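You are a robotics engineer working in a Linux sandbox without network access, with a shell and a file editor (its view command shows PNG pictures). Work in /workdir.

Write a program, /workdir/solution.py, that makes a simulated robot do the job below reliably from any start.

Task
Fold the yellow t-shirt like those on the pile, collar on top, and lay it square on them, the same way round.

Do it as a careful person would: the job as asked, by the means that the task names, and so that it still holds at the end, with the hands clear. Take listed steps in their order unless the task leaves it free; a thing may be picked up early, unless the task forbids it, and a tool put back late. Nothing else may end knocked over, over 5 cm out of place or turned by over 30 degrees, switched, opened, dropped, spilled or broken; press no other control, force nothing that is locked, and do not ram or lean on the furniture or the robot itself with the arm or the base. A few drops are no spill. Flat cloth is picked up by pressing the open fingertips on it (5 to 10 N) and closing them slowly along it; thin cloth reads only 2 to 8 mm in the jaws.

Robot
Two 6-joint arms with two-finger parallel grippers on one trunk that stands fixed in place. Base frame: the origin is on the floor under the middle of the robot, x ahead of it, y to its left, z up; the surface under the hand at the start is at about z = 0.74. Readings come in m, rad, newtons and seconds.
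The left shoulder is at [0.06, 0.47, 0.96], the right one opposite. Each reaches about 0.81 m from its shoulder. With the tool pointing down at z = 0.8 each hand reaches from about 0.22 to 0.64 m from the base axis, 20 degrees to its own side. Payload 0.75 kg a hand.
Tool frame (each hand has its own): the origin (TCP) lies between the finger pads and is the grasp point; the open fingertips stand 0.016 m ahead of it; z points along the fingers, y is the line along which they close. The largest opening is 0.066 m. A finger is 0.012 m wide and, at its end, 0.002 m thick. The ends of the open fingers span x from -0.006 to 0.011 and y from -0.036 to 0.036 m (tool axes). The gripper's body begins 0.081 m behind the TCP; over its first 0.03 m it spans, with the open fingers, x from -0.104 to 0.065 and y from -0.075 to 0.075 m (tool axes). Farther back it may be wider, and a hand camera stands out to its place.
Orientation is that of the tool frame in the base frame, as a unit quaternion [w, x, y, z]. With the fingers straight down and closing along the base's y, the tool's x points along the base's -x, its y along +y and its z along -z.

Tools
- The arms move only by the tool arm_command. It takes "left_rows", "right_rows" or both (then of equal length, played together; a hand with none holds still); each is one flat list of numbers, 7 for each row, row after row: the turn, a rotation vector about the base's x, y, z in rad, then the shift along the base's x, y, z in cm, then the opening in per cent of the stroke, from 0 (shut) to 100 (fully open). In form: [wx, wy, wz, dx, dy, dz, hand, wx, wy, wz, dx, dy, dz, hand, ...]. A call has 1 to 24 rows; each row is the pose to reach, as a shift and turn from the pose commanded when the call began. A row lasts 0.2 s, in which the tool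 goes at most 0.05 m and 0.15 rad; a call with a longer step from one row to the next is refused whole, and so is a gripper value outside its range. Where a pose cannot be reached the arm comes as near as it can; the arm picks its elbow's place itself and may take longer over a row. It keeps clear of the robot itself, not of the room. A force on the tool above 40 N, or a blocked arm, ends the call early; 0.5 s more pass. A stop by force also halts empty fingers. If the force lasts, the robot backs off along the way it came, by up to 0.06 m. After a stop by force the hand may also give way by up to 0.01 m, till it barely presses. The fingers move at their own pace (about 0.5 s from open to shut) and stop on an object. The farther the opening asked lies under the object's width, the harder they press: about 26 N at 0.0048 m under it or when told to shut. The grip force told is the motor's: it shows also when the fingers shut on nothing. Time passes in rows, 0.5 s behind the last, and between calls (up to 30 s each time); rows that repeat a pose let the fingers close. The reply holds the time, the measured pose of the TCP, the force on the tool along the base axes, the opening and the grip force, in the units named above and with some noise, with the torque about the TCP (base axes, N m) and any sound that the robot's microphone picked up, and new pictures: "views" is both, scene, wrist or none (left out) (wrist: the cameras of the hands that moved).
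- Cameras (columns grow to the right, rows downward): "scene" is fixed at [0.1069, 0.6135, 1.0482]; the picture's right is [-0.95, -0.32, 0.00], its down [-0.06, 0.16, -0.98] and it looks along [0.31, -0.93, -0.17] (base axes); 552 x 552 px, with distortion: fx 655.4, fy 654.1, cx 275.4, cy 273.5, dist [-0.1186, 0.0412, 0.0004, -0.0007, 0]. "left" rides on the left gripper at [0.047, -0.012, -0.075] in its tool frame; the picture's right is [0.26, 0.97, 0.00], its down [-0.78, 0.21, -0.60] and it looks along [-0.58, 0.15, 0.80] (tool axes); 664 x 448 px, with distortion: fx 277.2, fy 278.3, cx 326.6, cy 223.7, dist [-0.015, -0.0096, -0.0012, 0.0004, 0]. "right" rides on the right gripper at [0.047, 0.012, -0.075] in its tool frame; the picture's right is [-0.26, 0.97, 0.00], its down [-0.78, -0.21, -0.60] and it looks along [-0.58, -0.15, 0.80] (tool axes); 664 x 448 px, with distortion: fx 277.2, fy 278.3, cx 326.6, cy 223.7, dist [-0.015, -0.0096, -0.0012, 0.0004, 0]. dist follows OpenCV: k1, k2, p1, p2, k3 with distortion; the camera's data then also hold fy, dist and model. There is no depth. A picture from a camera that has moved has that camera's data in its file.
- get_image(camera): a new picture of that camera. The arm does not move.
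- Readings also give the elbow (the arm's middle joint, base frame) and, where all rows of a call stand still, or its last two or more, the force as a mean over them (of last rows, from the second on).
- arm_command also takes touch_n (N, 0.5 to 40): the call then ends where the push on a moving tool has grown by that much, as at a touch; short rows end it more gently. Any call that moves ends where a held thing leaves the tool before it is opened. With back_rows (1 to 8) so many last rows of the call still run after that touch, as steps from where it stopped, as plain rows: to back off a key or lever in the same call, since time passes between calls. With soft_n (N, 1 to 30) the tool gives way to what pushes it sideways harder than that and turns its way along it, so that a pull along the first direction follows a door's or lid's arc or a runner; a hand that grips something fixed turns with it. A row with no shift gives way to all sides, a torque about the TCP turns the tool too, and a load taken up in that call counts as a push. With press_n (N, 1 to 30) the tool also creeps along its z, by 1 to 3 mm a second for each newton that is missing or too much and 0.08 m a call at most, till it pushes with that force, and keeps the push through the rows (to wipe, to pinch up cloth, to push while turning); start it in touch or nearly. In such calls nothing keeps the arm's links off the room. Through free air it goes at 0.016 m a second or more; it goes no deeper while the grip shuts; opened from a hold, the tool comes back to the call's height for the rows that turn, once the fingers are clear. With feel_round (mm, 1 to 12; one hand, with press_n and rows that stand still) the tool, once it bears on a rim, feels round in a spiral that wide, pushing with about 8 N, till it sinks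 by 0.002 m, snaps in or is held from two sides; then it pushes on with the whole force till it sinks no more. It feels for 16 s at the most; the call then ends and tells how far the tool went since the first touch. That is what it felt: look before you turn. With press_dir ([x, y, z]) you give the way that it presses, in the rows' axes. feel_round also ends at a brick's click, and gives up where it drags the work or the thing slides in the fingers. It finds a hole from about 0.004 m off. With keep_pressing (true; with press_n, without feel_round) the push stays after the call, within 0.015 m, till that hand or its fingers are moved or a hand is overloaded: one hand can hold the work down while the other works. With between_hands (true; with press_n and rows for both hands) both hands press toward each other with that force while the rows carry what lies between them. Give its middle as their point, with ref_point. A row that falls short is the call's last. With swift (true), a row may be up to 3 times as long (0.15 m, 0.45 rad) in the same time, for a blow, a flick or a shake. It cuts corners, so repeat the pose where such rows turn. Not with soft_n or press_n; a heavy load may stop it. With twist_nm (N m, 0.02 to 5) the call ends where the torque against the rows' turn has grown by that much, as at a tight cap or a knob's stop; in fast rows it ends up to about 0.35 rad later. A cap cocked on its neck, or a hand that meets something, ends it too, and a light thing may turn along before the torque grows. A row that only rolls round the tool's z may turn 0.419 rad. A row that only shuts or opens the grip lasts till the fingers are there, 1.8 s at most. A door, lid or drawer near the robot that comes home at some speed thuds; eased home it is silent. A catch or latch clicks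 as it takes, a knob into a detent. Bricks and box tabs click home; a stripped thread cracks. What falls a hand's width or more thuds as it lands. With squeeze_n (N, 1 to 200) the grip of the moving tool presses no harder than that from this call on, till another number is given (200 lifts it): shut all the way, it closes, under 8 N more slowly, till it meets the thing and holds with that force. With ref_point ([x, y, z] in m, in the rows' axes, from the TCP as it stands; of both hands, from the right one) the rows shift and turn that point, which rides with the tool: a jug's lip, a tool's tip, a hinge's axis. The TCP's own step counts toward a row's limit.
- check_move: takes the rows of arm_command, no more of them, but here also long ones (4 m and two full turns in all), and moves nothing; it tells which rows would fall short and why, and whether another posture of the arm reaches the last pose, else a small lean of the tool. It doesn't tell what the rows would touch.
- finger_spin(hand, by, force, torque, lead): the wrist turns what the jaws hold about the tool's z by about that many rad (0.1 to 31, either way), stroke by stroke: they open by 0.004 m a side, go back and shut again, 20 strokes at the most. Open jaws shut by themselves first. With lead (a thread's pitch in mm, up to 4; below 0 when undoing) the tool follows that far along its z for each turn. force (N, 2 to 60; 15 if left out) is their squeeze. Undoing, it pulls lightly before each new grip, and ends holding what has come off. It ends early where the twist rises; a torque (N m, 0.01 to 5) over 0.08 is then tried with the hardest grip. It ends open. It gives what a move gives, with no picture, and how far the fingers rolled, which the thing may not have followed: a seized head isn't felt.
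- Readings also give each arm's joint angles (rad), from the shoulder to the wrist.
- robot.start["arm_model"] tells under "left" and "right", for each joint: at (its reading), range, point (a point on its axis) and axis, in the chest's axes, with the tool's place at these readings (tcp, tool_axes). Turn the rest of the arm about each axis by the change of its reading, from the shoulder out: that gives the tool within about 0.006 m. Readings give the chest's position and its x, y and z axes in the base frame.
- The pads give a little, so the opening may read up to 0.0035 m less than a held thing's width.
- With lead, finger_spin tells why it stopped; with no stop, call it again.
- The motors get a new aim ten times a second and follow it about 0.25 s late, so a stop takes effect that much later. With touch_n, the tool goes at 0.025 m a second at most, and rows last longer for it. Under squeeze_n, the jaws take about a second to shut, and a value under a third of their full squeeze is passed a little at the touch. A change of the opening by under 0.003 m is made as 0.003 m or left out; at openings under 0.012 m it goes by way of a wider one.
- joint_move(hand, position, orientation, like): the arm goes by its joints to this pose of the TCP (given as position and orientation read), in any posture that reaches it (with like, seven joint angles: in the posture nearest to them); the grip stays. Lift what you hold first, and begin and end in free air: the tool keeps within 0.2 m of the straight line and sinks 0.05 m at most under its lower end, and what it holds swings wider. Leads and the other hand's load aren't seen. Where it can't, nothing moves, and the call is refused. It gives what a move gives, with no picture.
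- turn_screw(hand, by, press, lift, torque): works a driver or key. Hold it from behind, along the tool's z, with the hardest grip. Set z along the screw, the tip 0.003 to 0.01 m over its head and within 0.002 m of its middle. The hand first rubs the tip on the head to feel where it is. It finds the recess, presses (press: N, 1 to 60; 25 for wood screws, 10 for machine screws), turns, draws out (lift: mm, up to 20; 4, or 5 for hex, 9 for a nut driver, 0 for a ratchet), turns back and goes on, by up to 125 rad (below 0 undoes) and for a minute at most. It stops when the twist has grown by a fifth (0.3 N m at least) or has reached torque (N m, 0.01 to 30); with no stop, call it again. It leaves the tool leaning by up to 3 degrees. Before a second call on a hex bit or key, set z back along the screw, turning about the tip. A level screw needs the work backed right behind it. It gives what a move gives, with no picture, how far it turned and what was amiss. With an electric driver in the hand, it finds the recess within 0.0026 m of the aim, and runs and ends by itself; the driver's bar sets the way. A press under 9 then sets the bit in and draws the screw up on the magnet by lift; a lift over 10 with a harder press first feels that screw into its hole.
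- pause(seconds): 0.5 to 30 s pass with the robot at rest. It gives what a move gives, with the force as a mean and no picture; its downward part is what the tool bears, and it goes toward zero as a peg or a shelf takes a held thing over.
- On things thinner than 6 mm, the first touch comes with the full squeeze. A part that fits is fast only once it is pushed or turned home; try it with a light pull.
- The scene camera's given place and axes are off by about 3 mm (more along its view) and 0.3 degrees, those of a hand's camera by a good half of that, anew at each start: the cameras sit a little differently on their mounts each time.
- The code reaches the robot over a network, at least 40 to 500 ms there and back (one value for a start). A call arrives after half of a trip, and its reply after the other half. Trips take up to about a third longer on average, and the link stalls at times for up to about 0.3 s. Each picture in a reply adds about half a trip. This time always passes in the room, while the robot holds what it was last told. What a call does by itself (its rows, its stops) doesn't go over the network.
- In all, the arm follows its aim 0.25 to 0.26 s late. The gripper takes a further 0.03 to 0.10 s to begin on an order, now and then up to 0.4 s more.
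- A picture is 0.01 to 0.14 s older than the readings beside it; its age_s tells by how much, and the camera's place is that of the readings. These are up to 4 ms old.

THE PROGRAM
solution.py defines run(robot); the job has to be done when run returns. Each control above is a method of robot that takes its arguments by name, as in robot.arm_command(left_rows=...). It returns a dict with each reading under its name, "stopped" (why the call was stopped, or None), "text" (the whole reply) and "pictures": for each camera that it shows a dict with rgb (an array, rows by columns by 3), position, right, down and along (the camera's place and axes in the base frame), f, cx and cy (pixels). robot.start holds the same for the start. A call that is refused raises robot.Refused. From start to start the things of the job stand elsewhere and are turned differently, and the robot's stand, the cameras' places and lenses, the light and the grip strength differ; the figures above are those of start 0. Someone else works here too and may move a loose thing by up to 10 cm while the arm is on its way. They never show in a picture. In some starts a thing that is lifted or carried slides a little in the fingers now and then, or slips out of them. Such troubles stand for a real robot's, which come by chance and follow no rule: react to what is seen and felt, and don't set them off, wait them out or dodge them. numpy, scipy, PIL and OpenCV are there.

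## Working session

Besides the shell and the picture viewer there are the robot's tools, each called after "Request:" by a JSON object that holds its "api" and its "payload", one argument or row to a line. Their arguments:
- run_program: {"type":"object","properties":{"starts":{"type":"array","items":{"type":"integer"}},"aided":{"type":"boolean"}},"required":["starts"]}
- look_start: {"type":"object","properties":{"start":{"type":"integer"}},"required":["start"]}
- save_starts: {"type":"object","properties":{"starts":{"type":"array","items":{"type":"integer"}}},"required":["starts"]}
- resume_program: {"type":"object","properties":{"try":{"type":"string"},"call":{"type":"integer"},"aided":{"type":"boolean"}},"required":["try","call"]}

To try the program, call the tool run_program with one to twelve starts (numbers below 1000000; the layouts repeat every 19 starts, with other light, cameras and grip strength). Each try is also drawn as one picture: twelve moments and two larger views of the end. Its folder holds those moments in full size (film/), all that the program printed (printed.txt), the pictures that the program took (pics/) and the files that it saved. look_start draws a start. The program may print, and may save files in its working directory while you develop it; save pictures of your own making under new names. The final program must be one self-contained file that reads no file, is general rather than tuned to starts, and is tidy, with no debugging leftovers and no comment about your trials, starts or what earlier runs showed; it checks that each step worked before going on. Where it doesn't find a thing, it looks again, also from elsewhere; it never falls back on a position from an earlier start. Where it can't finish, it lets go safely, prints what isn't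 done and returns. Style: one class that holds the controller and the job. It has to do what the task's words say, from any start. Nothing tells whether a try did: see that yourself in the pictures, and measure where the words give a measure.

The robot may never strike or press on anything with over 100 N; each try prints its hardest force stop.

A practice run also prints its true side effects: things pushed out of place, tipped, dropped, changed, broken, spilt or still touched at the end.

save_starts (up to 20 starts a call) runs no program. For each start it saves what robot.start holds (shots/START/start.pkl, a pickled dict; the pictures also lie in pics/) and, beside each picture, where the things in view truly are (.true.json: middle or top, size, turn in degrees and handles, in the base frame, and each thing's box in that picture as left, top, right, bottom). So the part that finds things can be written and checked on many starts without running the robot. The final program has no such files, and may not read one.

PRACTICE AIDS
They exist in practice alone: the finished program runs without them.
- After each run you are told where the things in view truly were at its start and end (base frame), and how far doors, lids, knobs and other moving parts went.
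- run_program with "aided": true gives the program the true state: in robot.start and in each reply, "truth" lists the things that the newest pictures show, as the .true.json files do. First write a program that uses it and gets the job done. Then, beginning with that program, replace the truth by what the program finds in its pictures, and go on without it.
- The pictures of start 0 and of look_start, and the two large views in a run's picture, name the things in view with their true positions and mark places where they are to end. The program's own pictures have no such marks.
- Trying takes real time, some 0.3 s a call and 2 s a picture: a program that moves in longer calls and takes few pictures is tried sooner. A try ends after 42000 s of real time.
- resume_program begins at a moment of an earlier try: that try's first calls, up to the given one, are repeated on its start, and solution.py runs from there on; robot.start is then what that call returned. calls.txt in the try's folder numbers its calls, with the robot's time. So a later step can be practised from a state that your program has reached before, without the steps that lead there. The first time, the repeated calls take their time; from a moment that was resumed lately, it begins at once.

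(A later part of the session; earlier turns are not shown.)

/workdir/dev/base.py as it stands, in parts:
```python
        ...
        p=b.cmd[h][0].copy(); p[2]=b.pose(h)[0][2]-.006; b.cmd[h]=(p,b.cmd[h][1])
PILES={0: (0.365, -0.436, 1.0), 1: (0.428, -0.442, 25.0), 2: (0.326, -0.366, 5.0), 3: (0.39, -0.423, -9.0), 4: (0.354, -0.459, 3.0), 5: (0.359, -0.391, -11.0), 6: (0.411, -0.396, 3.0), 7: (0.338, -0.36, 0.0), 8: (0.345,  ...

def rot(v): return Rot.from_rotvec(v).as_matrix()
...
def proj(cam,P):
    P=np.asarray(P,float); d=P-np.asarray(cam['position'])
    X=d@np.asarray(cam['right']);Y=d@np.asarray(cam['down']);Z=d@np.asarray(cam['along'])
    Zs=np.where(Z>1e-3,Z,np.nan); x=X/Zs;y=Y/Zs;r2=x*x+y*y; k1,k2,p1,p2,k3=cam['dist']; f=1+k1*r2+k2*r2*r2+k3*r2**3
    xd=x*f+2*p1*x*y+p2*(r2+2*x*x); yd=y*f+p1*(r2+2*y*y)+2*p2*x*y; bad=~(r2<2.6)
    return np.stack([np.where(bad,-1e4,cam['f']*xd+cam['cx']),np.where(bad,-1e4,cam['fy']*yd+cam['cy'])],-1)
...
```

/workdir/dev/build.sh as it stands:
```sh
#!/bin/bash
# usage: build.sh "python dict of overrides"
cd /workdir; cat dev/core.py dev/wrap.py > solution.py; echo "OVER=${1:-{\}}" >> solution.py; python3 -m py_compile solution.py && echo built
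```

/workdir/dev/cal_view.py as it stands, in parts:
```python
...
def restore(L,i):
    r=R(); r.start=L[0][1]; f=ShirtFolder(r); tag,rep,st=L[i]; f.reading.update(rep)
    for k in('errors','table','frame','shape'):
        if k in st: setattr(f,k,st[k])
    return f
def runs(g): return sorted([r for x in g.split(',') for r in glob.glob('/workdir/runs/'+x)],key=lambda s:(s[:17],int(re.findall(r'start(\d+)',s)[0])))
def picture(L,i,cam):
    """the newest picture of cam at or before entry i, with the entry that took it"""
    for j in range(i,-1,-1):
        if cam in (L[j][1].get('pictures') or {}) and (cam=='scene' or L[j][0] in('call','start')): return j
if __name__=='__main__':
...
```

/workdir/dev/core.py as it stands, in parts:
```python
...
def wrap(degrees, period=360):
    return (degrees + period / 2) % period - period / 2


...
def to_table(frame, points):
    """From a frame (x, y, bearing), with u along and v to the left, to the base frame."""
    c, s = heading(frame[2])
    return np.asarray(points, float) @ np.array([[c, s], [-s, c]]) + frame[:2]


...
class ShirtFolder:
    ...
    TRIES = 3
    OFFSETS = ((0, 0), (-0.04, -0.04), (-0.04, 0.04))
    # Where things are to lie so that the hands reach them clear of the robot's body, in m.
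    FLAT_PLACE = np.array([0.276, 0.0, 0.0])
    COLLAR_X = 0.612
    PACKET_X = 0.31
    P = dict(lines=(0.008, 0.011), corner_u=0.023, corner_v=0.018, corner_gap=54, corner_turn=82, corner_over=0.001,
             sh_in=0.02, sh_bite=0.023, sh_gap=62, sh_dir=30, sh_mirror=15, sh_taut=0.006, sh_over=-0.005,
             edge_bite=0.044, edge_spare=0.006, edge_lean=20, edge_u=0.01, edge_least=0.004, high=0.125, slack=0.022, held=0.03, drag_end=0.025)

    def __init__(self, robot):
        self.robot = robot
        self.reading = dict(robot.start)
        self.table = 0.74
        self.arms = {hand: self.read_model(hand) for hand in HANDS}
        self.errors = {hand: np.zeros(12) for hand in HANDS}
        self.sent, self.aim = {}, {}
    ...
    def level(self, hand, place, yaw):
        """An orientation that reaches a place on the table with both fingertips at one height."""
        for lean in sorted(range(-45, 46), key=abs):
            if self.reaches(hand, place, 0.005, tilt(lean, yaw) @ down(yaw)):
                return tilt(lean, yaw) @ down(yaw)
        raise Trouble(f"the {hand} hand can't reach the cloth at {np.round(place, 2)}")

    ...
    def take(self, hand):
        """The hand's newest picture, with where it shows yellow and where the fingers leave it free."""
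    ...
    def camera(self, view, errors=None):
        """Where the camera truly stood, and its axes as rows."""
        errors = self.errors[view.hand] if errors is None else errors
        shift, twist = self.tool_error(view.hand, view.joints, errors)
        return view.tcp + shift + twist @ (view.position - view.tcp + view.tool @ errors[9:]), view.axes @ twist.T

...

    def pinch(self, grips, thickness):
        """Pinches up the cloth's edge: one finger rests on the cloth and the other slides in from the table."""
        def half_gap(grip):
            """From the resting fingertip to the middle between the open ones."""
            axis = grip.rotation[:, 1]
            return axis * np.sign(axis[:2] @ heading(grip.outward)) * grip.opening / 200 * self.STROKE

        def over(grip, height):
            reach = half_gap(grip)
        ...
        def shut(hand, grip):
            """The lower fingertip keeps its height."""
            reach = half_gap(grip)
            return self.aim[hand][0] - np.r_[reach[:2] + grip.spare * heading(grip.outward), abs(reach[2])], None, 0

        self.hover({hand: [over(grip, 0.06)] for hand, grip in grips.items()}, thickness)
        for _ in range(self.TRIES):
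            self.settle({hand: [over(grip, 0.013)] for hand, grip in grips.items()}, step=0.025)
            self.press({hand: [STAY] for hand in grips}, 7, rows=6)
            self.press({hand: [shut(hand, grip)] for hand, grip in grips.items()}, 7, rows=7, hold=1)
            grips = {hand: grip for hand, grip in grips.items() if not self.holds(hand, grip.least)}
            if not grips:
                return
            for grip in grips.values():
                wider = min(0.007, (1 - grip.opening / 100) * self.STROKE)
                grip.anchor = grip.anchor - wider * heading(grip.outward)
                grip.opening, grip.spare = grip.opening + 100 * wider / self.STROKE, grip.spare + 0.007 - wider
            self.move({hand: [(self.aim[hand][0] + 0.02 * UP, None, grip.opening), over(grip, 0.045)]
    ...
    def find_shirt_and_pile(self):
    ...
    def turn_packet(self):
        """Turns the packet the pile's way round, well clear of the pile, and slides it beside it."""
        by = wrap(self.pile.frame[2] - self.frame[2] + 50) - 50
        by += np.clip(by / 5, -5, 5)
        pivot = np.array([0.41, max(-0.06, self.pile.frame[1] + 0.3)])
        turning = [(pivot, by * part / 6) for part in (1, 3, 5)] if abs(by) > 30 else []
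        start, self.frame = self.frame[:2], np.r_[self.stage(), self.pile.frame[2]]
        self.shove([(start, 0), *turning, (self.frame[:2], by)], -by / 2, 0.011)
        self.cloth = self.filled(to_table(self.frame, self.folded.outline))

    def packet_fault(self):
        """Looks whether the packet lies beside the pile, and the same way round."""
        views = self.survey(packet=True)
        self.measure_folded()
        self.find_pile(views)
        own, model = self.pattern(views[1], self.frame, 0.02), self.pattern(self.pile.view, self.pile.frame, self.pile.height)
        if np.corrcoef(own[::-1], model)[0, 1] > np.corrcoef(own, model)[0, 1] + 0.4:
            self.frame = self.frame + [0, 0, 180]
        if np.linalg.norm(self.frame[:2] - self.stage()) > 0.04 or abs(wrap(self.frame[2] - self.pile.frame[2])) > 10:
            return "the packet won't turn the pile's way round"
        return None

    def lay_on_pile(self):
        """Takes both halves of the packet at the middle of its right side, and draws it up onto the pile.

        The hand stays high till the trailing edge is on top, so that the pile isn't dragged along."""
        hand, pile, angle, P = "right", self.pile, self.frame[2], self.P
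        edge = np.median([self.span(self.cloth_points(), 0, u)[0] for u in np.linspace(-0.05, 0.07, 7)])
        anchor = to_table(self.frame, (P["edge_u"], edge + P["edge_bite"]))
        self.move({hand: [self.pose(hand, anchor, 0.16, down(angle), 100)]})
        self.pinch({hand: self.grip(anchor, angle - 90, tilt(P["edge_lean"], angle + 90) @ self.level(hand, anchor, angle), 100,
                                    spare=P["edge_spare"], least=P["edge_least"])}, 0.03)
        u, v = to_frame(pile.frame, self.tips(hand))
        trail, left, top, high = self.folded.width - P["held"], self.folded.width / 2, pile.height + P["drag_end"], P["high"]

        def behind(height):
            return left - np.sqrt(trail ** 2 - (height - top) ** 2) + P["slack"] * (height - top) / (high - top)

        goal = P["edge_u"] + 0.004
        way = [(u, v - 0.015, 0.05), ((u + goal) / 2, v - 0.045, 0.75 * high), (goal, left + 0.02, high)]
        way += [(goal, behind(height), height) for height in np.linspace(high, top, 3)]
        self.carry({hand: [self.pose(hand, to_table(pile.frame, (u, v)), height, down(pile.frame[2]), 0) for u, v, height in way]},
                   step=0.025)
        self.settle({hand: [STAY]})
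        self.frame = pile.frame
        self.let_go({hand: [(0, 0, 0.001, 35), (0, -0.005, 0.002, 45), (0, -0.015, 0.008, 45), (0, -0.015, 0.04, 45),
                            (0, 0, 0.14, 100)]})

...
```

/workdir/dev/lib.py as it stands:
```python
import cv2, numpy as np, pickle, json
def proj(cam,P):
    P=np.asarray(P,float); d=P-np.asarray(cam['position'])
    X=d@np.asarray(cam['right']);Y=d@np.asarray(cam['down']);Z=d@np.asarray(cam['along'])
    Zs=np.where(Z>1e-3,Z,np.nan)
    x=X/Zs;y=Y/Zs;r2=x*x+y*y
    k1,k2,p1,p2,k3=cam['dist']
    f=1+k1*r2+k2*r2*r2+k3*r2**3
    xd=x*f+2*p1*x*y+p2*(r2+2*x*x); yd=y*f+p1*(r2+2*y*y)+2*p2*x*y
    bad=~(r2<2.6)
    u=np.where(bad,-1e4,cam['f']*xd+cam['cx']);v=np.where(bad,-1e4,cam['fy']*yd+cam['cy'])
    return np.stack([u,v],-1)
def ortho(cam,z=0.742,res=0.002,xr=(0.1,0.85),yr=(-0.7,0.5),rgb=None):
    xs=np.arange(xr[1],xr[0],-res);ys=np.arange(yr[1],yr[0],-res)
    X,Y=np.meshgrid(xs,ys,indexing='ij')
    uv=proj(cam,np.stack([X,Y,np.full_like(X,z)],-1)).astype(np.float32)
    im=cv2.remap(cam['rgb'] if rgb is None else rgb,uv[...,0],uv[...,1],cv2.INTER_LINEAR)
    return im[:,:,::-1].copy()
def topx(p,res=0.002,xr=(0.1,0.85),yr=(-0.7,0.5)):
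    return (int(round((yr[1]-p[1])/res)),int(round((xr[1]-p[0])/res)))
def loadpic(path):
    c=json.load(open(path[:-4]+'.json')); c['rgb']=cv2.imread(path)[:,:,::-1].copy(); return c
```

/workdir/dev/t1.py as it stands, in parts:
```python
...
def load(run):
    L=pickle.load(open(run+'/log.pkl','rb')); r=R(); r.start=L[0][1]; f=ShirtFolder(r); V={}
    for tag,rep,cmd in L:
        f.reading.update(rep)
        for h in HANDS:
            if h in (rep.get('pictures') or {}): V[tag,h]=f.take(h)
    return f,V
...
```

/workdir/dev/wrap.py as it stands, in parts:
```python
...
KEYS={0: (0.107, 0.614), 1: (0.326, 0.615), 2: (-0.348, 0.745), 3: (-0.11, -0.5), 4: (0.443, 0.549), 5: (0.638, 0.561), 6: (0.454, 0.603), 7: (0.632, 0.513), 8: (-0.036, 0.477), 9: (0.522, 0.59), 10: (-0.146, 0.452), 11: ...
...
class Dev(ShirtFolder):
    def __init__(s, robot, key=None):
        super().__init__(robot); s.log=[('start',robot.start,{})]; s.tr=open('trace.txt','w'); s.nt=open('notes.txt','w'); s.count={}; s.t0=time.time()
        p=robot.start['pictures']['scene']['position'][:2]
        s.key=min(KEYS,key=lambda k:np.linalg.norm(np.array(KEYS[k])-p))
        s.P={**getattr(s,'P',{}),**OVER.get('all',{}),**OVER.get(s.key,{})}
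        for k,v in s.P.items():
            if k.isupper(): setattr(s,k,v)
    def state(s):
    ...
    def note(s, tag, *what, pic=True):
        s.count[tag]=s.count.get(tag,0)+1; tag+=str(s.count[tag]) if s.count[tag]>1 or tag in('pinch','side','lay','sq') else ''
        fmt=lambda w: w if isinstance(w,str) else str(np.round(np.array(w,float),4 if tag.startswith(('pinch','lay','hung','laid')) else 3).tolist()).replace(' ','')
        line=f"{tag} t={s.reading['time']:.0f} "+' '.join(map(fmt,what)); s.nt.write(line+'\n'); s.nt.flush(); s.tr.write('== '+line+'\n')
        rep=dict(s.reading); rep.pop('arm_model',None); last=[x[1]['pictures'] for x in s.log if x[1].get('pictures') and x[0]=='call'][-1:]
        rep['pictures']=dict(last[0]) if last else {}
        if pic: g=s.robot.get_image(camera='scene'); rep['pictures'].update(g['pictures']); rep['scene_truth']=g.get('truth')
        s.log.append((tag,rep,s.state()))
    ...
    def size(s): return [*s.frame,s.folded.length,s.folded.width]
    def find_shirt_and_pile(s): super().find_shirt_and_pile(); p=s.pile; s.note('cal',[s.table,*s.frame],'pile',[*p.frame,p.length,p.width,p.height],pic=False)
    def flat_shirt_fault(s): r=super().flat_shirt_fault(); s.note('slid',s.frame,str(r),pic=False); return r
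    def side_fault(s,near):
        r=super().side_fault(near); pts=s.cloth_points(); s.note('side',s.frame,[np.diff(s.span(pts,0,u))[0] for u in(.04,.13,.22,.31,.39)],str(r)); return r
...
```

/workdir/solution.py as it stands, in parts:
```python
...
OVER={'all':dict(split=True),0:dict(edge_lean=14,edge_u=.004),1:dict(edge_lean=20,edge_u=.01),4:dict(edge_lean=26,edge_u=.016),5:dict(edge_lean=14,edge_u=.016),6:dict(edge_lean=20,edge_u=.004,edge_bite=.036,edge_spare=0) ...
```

```bash
cd /workdir && OMP_NUM_THREADS=1 python3 - <<'E'
import pickle
L=pickle.load(open('runs/020_start27/log.pkl','rb'))
for tag,rep,st in L:
    if tag in('spun','lay1'):
        print(tag,rep.get('scene_truth'))
E
OMP_NUM_THREADS=1 python3 dev/t10.py '020_*' >/dev/null
```

```text
spun [{'name': 'yellow t-shirt', 'centre': [0.434, -0.178, 0.753], 'corners': [[0.352, -0.072, 0.751], [0.327, -0.245, 0.758], [0.522, -0.281, 0.743], [0.548, -0.105, 0.742]], 'top_z': 0.78, 'own_corners': [[0.534, -0.159, 0.747], [0.517, -0.207, 0.755], [0.418, -0.205, 0.751], [0.436, -0.127, 0.749]], 'lies_open': 0.26, 'neck': [0.54, -0.204, 0.75]}]
lay1 [{'name': 'yellow t-shirt', 'centre': [0.433, -0.17, 0.757], 'corners': [[0.352, -0.062, 0.752], [0.332, -0.237, 0.763], [0.503, -0.289, 0.782], [0.549, -0.098, 0.742]], 'top_z': 0.804, 'own_corners': [[0.533, -0.151, 0.747], [0.512, -0.205, 0.759], [0.418, -0.194, 0.751], [0.436, -0.118, 0.749]], 'lies_open': 0.26, 'neck': [0.534, -0.203, 0.752]}, {'name': 'folded yellow t-shirt', 'centre': [0.345, -0.434, 0.771], 'size': [0.189, 0.229, 0.021], 'yaw': -113.0, 'tilt': 0, 'foot_top_z': [0.761, 0.782]}, {'name': 'folded yellow t-shirt', 'centre': [0.35, -0.44, 0.75], 'size': [0.189, 0.229, 0.021], 'yaw': -116.0, 'tilt': 0, 'foot_top_z': [0.738, 0.762]}]
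```

View /workdir/dev/s.png

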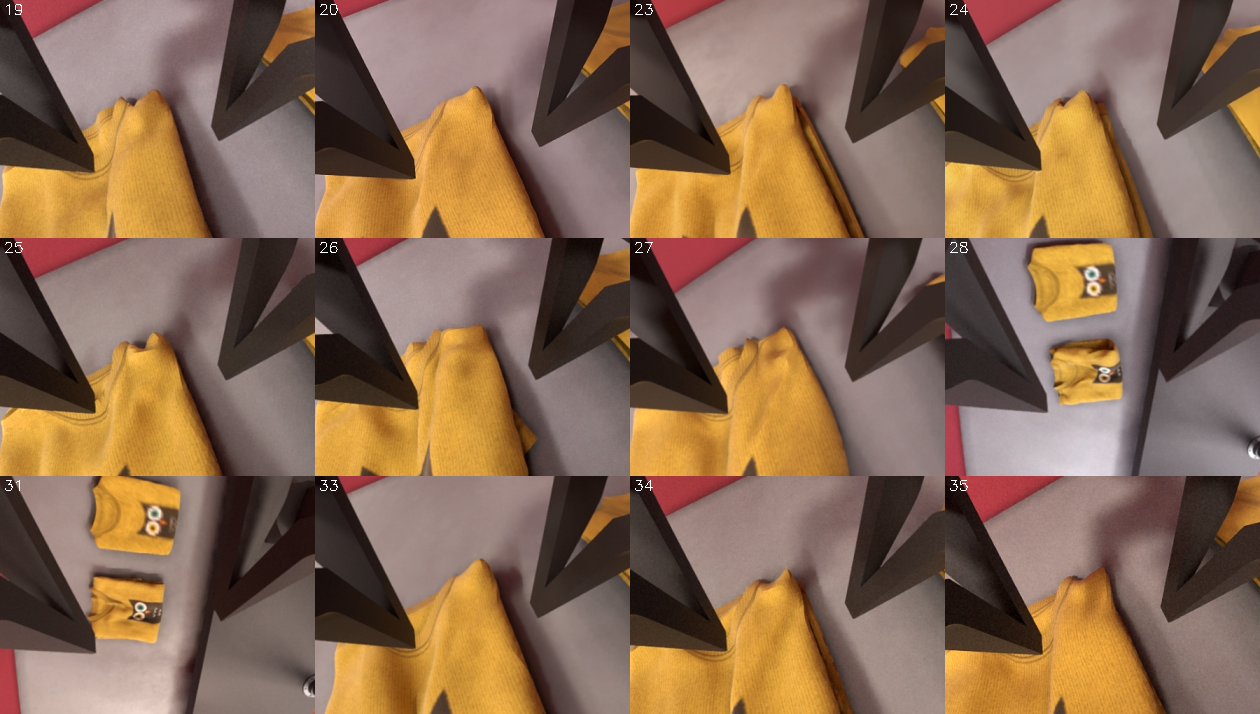

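```bash
cd /workdir && OMP_NUM_THREADS=1 python3 - <<'E'
import sys,pickle; sys.path.insert(0,'/workdir/dev')
from cal_view import *
H=230; rows=[]
for r in runs('020_*'):
    L=pickle.load(open(r+'/log.pkl','rb')); row=[]
    for tag,cam in (('packet','right'),('spun','right')):
        i=[i for i,x in enumerate(L) if x[0]==tag][0]; F=L[i][2]['frame']
        j=picture(L,i,cam); c=dict(L[j][1]['pictures'][cam]); f=restore(L,j); f.errors=L[i][2]['errors']
        pos,ax=f.camera(f.take(cam)); c.update(position=pos,right=ax[0],down=ax[1],along=ax[2])
        U,V=np.meshgrid(np.linspace(.135,-.135,2*H),np.linspace(.125,-.125,2*213),indexing='ij'); P=to_table(F,np.stack([U,V],-1))
        uv=proj(c,np.concatenate([P,np.full(U.shape+(1,),.755)],-1)).astype(np.float32); im=cv2.remap(c['rgb'],uv[...,0],uv[...,1],cv2.INTER_CUBIC)
        im=cv2.resize(im[...,::-1],(213,H),interpolation=cv2.INTER_AREA); im=np.clip(im*min(2.2,235/max(np.percentile(im[...,2],97),1)),0,255).astype(np.uint8)
        cv2.putText(im,r.split('start')[1]+' '+tag,(3,12),0,.42,(255,255,255)); row.append(im)
    rows.append(np.hstack(row))
cv2.imwrite('dev/s.png',np.vstack([np.hstack(rows[i:i+3]) for i in range(0,12,3)]))
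E
```

```text
(no output)
```

View /workdir/dev/s.png

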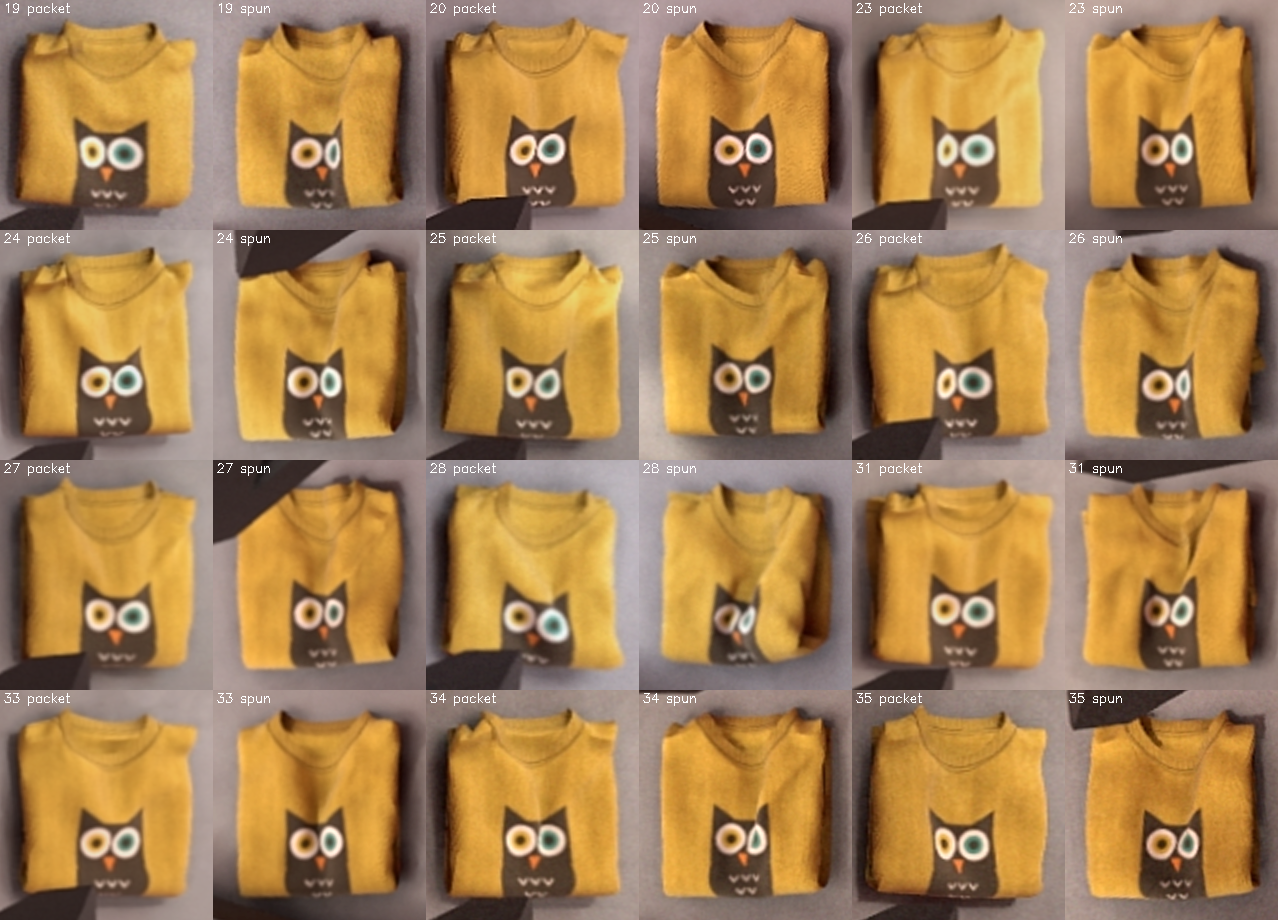

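```bash
cd /workdir && python3 - <<'E'
s=open('dev/core.py').read()
s=s.replace('''edge_bite=0.044, edge_spare=0.006, edge_lean=20, edge_u=0.01, edge_least=0.004, high=0.125, slack=0.022, held=0.03, drag_end=0.025)''',
'''edge_bite=0.058, edge_gap=100, edge_spare=0.003, edge_lean=6, edge_u=0.012, edge_least=0.004, edge_force=9, high=0.125, slack=0.022,
             pull=0.014, drag_end=0.025, sweep=0.02)''')
s=s.replace('''    def pinch(self, grips, thickness):''','''    def pinch(self, grips, thickness, force=7):''')
s=s.replace('''for hand in grips}, 7, rows=6)''','''for hand in grips}, force, rows=6)''').replace('''in grips.items()}, 7, rows=7, hold=1)''','''in grips.items()}, force, rows=7, hold=1)''')
s=s.replace('''self.level(hand, anchor, angle), 100,
                                    spare=P["edge_spare"], least=P["edge_least"])}, 0.03)''','''self.level(hand, anchor, angle), P["edge_gap"],
                                    spare=P["edge_spare"], least=P["edge_least"])}, 0.03, P["edge_force"])''')
s=s.replace('''self.folded.width - P["held"], self''','''self.folded.width - P["edge_bite"] + P["pull"], self''')
s=s.replace('''(0, -0.015, 0.008, 45), (0, -0.015, 0.04, 45),
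''','''(0, -P["sweep"], 0.008, 45), (0, -P["sweep"], 0.04, 45),
''')
s=s.replace('''        by += np.clip(by / 5, -5, 5)
''','''        by *= 1.2 if abs(by) < 30 else 1
''')
s=s.replace('''> 0.04 or abs(wrap(self.frame[2] - self.pile.frame[2])) > 10:''','''> 0.045 or abs(wrap(self.frame[2] - self.pile.frame[2])) > 16:''')
open('dev/core.py','w').write(s)
w=open('dev/wrap.py').read()
import re
w=re.sub(r'KEYS=\{.*\n',"PILES={0: (0.365, -0.436, 1.0), 1: (0.428, -0.442, 25.0), 2: (0.326, -0.366, 5.0), 3: (0.39, -0.423, -9.0), 4: (0.354, -0.459, 3.0), 5: (0.359, -0.391, -11.0), 6: (0.411, -0.396, 3.0), 7: (0.338, -0.36, 0.0), 8: (0.345, -0.434, -23.0), 9: (0.42, -0.429, 12.0), 10: (0.378, -0.439, 23.0), 11: (0.36, -0.429, -6.0), 12: (0.408, -0.432, -3.0), 13: (0.34, -0.441, 24.0), 14: (0.382, -0.425, 17.0), 15: (0.374, -0.437, -2.0), 16: (0.402, -0.404, -3.0), 17: (0.417, -0.408, -6.0), 18: (0.396, -0.398, -1.0)}\n",w)
w=w.replace('''        p=robot.start['pictures']['scene']['position'][:2]
        s.key=min(KEYS,key=lambda k:np.linalg.norm(np.array(KEYS[k])-p))
        s.P={**getattr(s,'P',{}),**OVER.get('all',{}),**OVER.get(s.key,{})}
        for k,v in s.P.items():
''','''        s.key=None; s.vary()
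    def vary(s):
        s.P={**getattr(s,'P',{}),**OVER.get('all',{}),**OVER.get(s.key,{})}
        for k,v in s.P.items():
''')
w=w.replace('''    def find_shirt_and_pile(s): super().find_shirt_and_pile(); p=s.pile; s.note('cal',[s.table,*s.frame],'pile',[*p.frame,p.length,p.width,p.height],pic=False)''',
'''    def find_shirt_and_pile(s):
        super().find_shirt_and_pile(); p=s.pile; s.key=min(PILES,key=lambda k:np.linalg.norm((np.array(PILES[k])-p.frame-[0,.003,0])*[1,1,.003])); s.vary()
        s.note('cal',[s.table,*s.frame],'pile',[*p.frame,p.length,p.width,p.height],f"key {s.key} {OVER.get(s.key,'')}",pic=False)''')
open('dev/wrap.py','w').write(w)
E
A="dict(edge_bite=.078,edge_gap=100,edge_lean=0,edge_spare=-.033,sweep=.03)"
C="dict(edge_bite=.066,edge_gap=78,edge_lean=0,edge_spare=-.0257,sweep=.025)"
dev/build.sh "{'all':dict(split=True),**{k:$A for k in (2,7,11,13)},**{k:$C for k in (3,8,9,18)}}" && cat dev/mock.sh && OMP_NUM_THREADS=1 timeout 550 dev/mock.sh 13 8 2>&1 | tail -40
```

```text
built
#!/bin/bash
cd /workdir; export OMP_NUM_THREADS=1; n=$(( ($#+1)/2 )); F=${F:-"^pinch\|^lay\|^side\|^slid\|^end\|^packet\|^cal\|^hung\|^laid\|^back\|^spun\|^sq"}
python3 dev/mock2.py "${@:1:$n}" 2>&1 | grep -v "$F" > /tmp/a.txt & python3 dev/mock2.py "${@:$((n+1))}" 2>&1 | grep -v "$F" > /tmp/b.txt; wait; cat /tmp/a.txt /tmp/b.txt | cut -c1-170 | head -${MAXL:-40}
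Not done, because the packet won't turn the pile's way round: turning it the pile's way round, laying it on the pile, squaring it on the pile.
withdraw t=146 run Trouble("the packet won't turn the pile's way round")
start 13 time 147.4 cpu 14
Not done, because the shirt won't slide square onto the pile: squaring it on the pile.
withdraw t=162 run Trouble("the shirt won't slide square onto the pile")
start 8 time 164.2 cpu 14
```

```bash
cd /workdir && F="^xx" OMP_NUM_THREADS=1 timeout 550 dev/mock.sh 13 2>&1 | tail -12; grep -n "spin\|shove\|turn" dev/mock2.py | head
```

```text
pinch1 t=29 [0.006,0.006]
side1 t=38 [0.269,-0.01,0.02] [0.249,0.248,0.248,0.326,0.269] None
pinch2 t=47 [0.006,0.006]
side2 t=56 [0.269,-0.01,0.02] [0.171,0.17,0.171,0.171,0.17] None
back t=68 [0.392,0.0,0.023,0.43,0.171] None
pinch3 t=77 [0.006,0.006]
packet t=89 [0.374,-0.002,178.908,0.212,0.166] None
spun t=107 [0.313,-0.197,209.63,0.207,0.165] [0.341,-0.44,23.912] the packet won't turn the pile's way round
spun2 t=127 [0.313,-0.193,209.505,0.207,0.165] [0.341,-0.44,23.912] the packet won't turn the pile's way round
spun3 t=146 [0.313,-0.193,209.445,0.207,0.165] [0.341,-0.44,23.912] the packet won't turn the pile's way round
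withdraw t=146 run Trouble("the packet won't turn the pile's way round")
start 13 time 147.4 cpu 12
29:        c['rgb']=cv2.resize(im,(664,448),interpolation=cv2.INTER_AREA); return c
48:        return out
50:        out={k:v for k,v in s.start.items() if k=='time'}; out.update(time=s.t,pictures={camera:s.start['pictures']['scene'] if camera=='scene' else s.render(camera)}); return out
58:    def shove(s,way,*a):
59:        super().shove(way,*a); r=s.robot; r.poly=to_table(np.r_[way[-1][0],way[-1][1]*.97],r.poly-way[0][0])
```

```bash
cd /workdir && python3 - <<'E'
s=open('dev/core.py').read()
s=s.replace('''> np.corrcoef(own, model)[0, 1] + 0.4:''','''> max(np.corrcoef(own, model)[0, 1], 0.1) + 0.4:''')
open('dev/core.py','w').write(s)
E
A="dict(edge_bite=.078,edge_gap=100,edge_lean=0,edge_spare=-.033,sweep=.03)"
C="dict(edge_bite=.066,edge_gap=78,edge_lean=0,edge_spare=-.0257,sweep=.025)"
dev/build.sh "{'all':dict(split=True),**{k:$A for k in (2,7,11,13)},**{k:$C for k in (3,8,9,18)}}" && F="^xx" OMP_NUM_THREADS=1 timeout 550 dev/mock.sh 13 9 2>&1 | grep -v "^side\|^slid\|^back"; cp dev/core.py dev/core_021.py
```

```text
built
Not done, because the shirt won't slide square onto the pile: squaring it on the pile.
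cal t=9 [0.741,0.195,-0.022,0.003] pile [0.341,-0.44,23.962,0.228,0.181,0.035] key 13 {'edge_bite': 0.078, 'edge_gap': 100, 'edge_lean': 0, 'edge_spare': -0.033, 'sweep':
pinch1 t=29 [0.006,0.006]
pinch2 t=47 [0.006,0.006]
pinch3 t=77 [0.006,0.006]
packet t=89 [0.374,-0.002,178.908,0.212,0.166] None
spun t=107 [0.313,-0.197,29.63,0.207,0.165] [0.341,-0.44,23.912] None
pinch4 t=116 [0.006]
sq1 t=127 [-0.004,-0.026,4.0]
sq2 t=139 [0.004,0.038,-3.0]
sq3 t=152 [0.0,-0.038,3.0]
sq4 t=164 [0.0,0.038,-3.0]
withdraw t=164 run Trouble("the shirt won't slide square onto the pile")
start 13 time 165.9 cpu 13
Not done, because the shirt won't slide square onto the pile: squaring it on the pile.
cal t=9 [0.741,0.195,-0.022,-0.016] pile [0.422,-0.429,11.939,0.229,0.182,0.032] key 9 {'edge_bite': 0.066, 'edge_gap': 78, 'edge_lean': 0, 'edge_spare': -0.0257, 'sweep'
pinch1 t=29 [0.006,0.006]
pinch2 t=47 [0.006,0.006]
pinch3 t=77 [0.006,0.006]
packet t=89 [0.374,-0.002,179.098,0.212,0.164] None
spun t=107 [0.373,-0.191,17.75,0.209,0.164] [0.421,-0.429,11.859] None
pinch4 t=116 [0.006]
sq1 t=127 [0.004,-0.026,5.0]
sq2 t=139 [-0.004,0.038,-5.0]
sq3 t=151 [0.004,-0.038,5.0]
sq4 t=163 [0.0,0.038,-4.0]
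withdraw t=163 run Trouble("the shirt won't slide square onto the pile")
start 9 time 165.3 cpu 13
```

Request:
{"api": "run_program", "payload": {
  "starts": [38,40,41,43,45,46,47,48,49,51,55,56],
  "aided": true
}}

```text
start 38: the program ran to its end; ended at 156 s after 70 calls; force stops 0; side effects: none; picture: runs/021_start38/film.png
truly, at the start (base frame, m): yellow t-shirt middle [0.428, -0.022, 0.742], its own corners (two of the hem, then the upper outer ends) [[0.197, -0.189, 0.742], [0.197, 0.144, 0.742], [0.543, 0.23, 0.743], [0.543, -0.274, 0.743]], the middle of its top edge [0.631, -0.022, 0.742], 100% lying open; folded yellow t-shirt middle [0.365, -0.436, 0.771], turned -89.0 degrees; folded yellow t-shirt middle [0.376, -0.443, 0.75], turned -91.0 degrees
truly, at the end (base frame, m): yellow t-shirt middle [0.361, -0.438, 0.797], its own corners (two of the hem, then the upper outer ends) [[0.446, -0.387, 0.797], [0.452, -0.48, 0.796], [0.361, -0.534, 0.802], [0.366, -0.399, 0.789]], the middle of its top edge [0.467, -0.431, 0.783], 28% lying open
The shirt lies folded on the pile.

start 40: the program ran to its end; ended at 156 s after 70 calls; force stops 0; side effects: none; picture: runs/021_start40/film.png
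truly, at the start (base frame, m): yellow t-shirt middle [0.428, -0.022, 0.742], its own corners (two of the hem, then the upper outer ends) [[0.197, -0.189, 0.742], [0.197, 0.144, 0.742], [0.543, 0.23, 0.743], [0.543, -0.274, 0.743]], the middle of its top edge [0.631, -0.022, 0.742], 100% lying open; folded yellow t-shirt middle [0.326, -0.366, 0.771], turned -85.0 degrees; folded yellow t-shirt middle [0.34, -0.37, 0.75], turned -88.0 degrees
truly, at the end (base frame, m): yellow t-shirt middle [0.322, -0.372, 0.798], its own corners (two of the hem, then the upper outer ends) [[0.416, -0.324, 0.789], [0.399, -0.421, 0.811], [0.305, -0.373, 0.786], [0.35, -0.333, 0.789]], the middle of its top edge [0.434, -0.382, 0.791], 25% lying open
The shirt lies folded on the pile.

start 41: the program ran to its end; ended at 176 s after 70 calls; force stops 0; side effects: none; picture: runs/021_start41/film.png
truly, at the start (base frame, m): yellow t-shirt middle [0.428, -0.022, 0.742], its own corners (two of the hem, then the upper outer ends) [[0.197, -0.189, 0.742], [0.197, 0.144, 0.742], [0.543, 0.23, 0.743], [0.543, -0.274, 0.743]], the middle of its top edge [0.631, -0.022, 0.742], 100% lying open; folded yellow t-shirt middle [0.39, -0.423, 0.771], turned -99.0 degrees; folded yellow t-shirt middle [0.398, -0.438, 0.75], turned -101.0 degrees
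truly, at the end (base frame, m): yellow t-shirt middle [0.381, -0.424, 0.796], its own corners (two of the hem, then the upper outer ends) [[0.486, -0.404, 0.793], [0.466, -0.484, 0.798], [0.346, -0.485, 0.805], [0.379, -0.395, 0.787]], the middle of its top edge [0.488, -0.442, 0.79], 30% lying open
The shirt lies folded on the pile.

start 43: the program ran to its end; ended at 153 s after 71 calls; force stops 0; side effects: none; picture: runs/021_start43/film.png
truly, at the start (base frame, m): yellow t-shirt middle [0.428, -0.022, 0.742], its own corners (two of the hem, then the upper outer ends) [[0.197, -0.189, 0.742], [0.197, 0.144, 0.742], [0.543, 0.23, 0.743], [0.543, -0.274, 0.743]], the middle of its top edge [0.631, -0.022, 0.742], 100% lying open; folded yellow t-shirt middle [0.359, -0.391, 0.771], turned -101.0 degrees; folded yellow t-shirt middle [0.367, -0.404, 0.75], turned -104.0 degrees
truly, at the end (base frame, m): yellow t-shirt middle [0.358, -0.391, 0.796], its own corners (two of the hem, then the upper outer ends) [[0.458, -0.364, 0.791], [0.425, -0.458, 0.796], [0.332, -0.397, 0.786], [0.386, -0.389, 0.787]], the middle of its top edge [0.463, -0.418, 0.783], 27% lying open; folded yellow t-shirt middle [0.359, -0.391, 0.771], turned -101.0 degrees
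The shirt lies folded on the pile.

start 45: the program ran to its end; ended at 144 s after 70 calls; force stops 0; side effects: none; picture: runs/021_start45/film.png
truly, at the start (base frame, m): yellow t-shirt middle [0.428, -0.022, 0.742], its own corners (two of the hem, then the upper outer ends) [[0.197, -0.189, 0.742], [0.197, 0.144, 0.742], [0.543, 0.23, 0.743], [0.543, -0.274, 0.743]], the middle of its top edge [0.631, -0.022, 0.742], 100% lying open; folded yellow t-shirt middle [0.338, -0.36, 0.771], turned -90.0 degrees; folded yellow t-shirt middle [0.349, -0.369, 0.75], turned -93.0 degrees
truly, at the end (base frame, m): yellow t-shirt middle [0.333, -0.36, 0.798], its own corners (two of the hem, then the upper outer ends) [[0.427, -0.302, 0.792], [0.415, -0.421, 0.8], [0.308, -0.422, 0.798], [0.367, -0.326, 0.788]], the middle of its top edge [0.429, -0.398, 0.791], 28% lying open
The shirt lies folded on the pile.

start 46: the program ran to its end; ended at 171 s after 83 calls; force stops 0; side effects: none; picture: runs/021_start46/film.png
truly, at the start (base frame, m): yellow t-shirt middle [0.428, -0.022, 0.742], its own corners (two of the hem, then the upper outer ends) [[0.197, -0.189, 0.742], [0.197, 0.144, 0.742], [0.543, 0.23, 0.743], [0.543, -0.274, 0.743]], the middle of its top edge [0.631, -0.022, 0.742], 100% lying open; folded yellow t-shirt middle [0.345, -0.434, 0.771], turned -113.0 degrees; folded yellow t-shirt middle [0.35, -0.44, 0.75], turned -116.0 degrees
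truly, at the end (base frame, m): yellow t-shirt middle [0.346, -0.421, 0.796], its own corners (two of the hem, then the upper outer ends) [[0.458, -0.383, 0.795], [0.403, -0.495, 0.793], [0.304, -0.481, 0.785], [0.342, -0.471, 0.803]], the middle of its top edge [0.433, -0.488, 0.783], 28% lying open
Looking again: a move was cut short: stopped in row 4 (right hand): the held thing left the tool; the commanded pose is now the measured one.
The shirt lies folded on the pile.

start 47: the program ran to its end; ended at 169 s after 79 calls; force stops 0; side effects: none; picture: runs/021_start47/film.png
truly, at the start (base frame, m): yellow t-shirt middle [0.428, -0.022, 0.742], its own corners (two of the hem, then the upper outer ends) [[0.197, -0.189, 0.742], [0.197, 0.144, 0.742], [0.543, 0.23, 0.743], [0.543, -0.274, 0.743]], the middle of its top edge [0.631, -0.022, 0.742], 100% lying open; folded yellow t-shirt middle [0.42, -0.429, 0.771], turned -78.0 degrees; folded yellow t-shirt middle [0.433, -0.428, 0.75], turned -81.0 degrees
truly, at the end (base frame, m): yellow t-shirt middle [0.41, -0.427, 0.796], its own corners (two of the hem, then the upper outer ends) [[0.495, -0.329, 0.79], [0.493, -0.439, 0.791], [0.418, -0.481, 0.79], [0.41, -0.418, 0.786]], the middle of its top edge [0.509, -0.45, 0.806], 28% lying open
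Looking again: the cloth has slipped out of the fingers.
The shirt lies folded on the pile.

start 48: the program ran to its end; ended at 172 s after 70 calls; force stops 0; side effects: none; picture: runs/021_start48/film.png
truly, at the start (base frame, m): yellow t-shirt middle [0.428, -0.022, 0.742], its own corners (two of the hem, then the upper outer ends) [[0.197, -0.189, 0.742], [0.197, 0.144, 0.742], [0.543, 0.23, 0.743], [0.543, -0.274, 0.743]], the middle of its top edge [0.631, -0.022, 0.742], 100% lying open; folded yellow t-shirt middle [0.378, -0.439, 0.771], turned -67.0 degrees; folded yellow t-shirt middle [0.391, -0.442, 0.75], turned -70.0 degrees
truly, at the end (base frame, m): yellow t-shirt middle [0.374, -0.441, 0.796], its own corners (two of the hem, then the upper outer ends) [[0.44, -0.372, 0.789], [0.457, -0.433, 0.796], [0.4, -0.528, 0.788], [0.42, -0.455, 0.795]], the middle of its top edge [0.476, -0.396, 0.783], 28% lying open
The shirt lies folded on the pile.

start 49: the program ran to its end; ended at 148 s after 71 calls; force stops 0; side effects: none; picture: runs/021_start49/film.png
truly, at the start (base frame, m): yellow t-shirt middle [0.428, -0.022, 0.742], its own corners (two of the hem, then the upper outer ends) [[0.197, -0.189, 0.742], [0.197, 0.144, 0.742], [0.543, 0.23, 0.743], [0.543, -0.274, 0.743]], the middle of its top edge [0.631, -0.022, 0.742], 100% lying open; folded yellow t-shirt middle [0.36, -0.429, 0.771], turned -96.0 degrees; folded yellow t-shirt middle [0.37, -0.443, 0.75], turned -98.0 degrees
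truly, at the end (base frame, m): yellow t-shirt middle [0.352, -0.436, 0.798], its own corners (two of the hem, then the upper outer ends) [[0.458, -0.387, 0.79], [0.435, -0.487, 0.791], [0.333, -0.52, 0.782], [0.34, -0.426, 0.787]], the middle of its top edge [0.462, -0.455, 0.784], 27% lying open
The shirt lies folded on the pile.

start 51: the program ran to its end; ended at 150 s after 70 calls; force stops 0; side effects: none; picture: runs/021_start51/film.png
truly, at the start (base frame, m): yellow t-shirt middle [0.428, -0.022, 0.742], its own corners (two of the hem, then the upper outer ends) [[0.197, -0.189, 0.742], [0.197, 0.144, 0.742], [0.543, 0.23, 0.743], [0.543, -0.274, 0.743]], the middle of its top edge [0.631, -0.022, 0.742], 100% lying open; folded yellow t-shirt middle [0.34, -0.441, 0.771], turned -66.0 degrees; folded yellow t-shirt middle [0.352, -0.445, 0.75], turned -68.0 degrees
truly, at the end (base frame, m): yellow t-shirt middle [0.336, -0.443, 0.797], its own corners (two of the hem, then the upper outer ends) [[0.398, -0.375, 0.787], [0.43, -0.446, 0.798], [0.369, -0.497, 0.813], [0.312, -0.392, 0.791]], the middle of its top edge [0.436, -0.416, 0.783], 27% lying open
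The shirt lies folded on the pile.

start 55: the program ran to its end; ended at 145 s after 71 calls; force stops 0; side effects: none; picture: runs/021_start55/film.png
truly, at the start (base frame, m): yellow t-shirt middle [0.428, -0.022, 0.742], its own corners (two of the hem, then the upper outer ends) [[0.197, -0.189, 0.742], [0.197, 0.144, 0.742], [0.543, 0.23, 0.743], [0.543, -0.274, 0.743]], the middle of its top edge [0.631, -0.022, 0.742], 100% lying open; folded yellow t-shirt middle [0.417, -0.408, 0.771], turned -96.0 degrees; folded yellow t-shirt middle [0.426, -0.423, 0.75], turned -99.0 degrees
truly, at the end (base frame, m): yellow t-shirt middle [0.412, -0.413, 0.795], its own corners (two of the hem, then the upper outer ends) [[0.506, -0.381, 0.793], [0.496, -0.452, 0.795], [0.387, -0.504, 0.793], [0.412, -0.373, 0.789]], the middle of its top edge [0.518, -0.427, 0.786], 27% lying open
The shirt lies folded on the pile.

start 56: the program ran to its end; ended at 172 s after 70 calls; force stops 0; side effects: none; picture: runs/021_start56/film.png
truly, at the start (base frame, m): yellow t-shirt middle [0.428, -0.022, 0.742], its own corners (two of the hem, then the upper outer ends) [[0.197, -0.189, 0.742], [0.197, 0.144, 0.742], [0.543, 0.23, 0.743], [0.543, -0.274, 0.743]], the middle of its top edge [0.631, -0.022, 0.742], 100% lying open; folded yellow t-shirt middle [0.396, -0.398, 0.771], turned -91.0 degrees; folded yellow t-shirt middle [0.407, -0.407, 0.75], turned -93.0 degrees
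truly, at the end (base frame, m): yellow t-shirt middle [0.39, -0.395, 0.797], its own corners (two of the hem, then the upper outer ends) [[0.476, -0.344, 0.796], [0.467, -0.429, 0.8], [0.378, -0.461, 0.783], [0.413, -0.413, 0.794]], the middle of its top edge [0.493, -0.409, 0.783], 27% lying open
The shirt lies folded on the pile.
```

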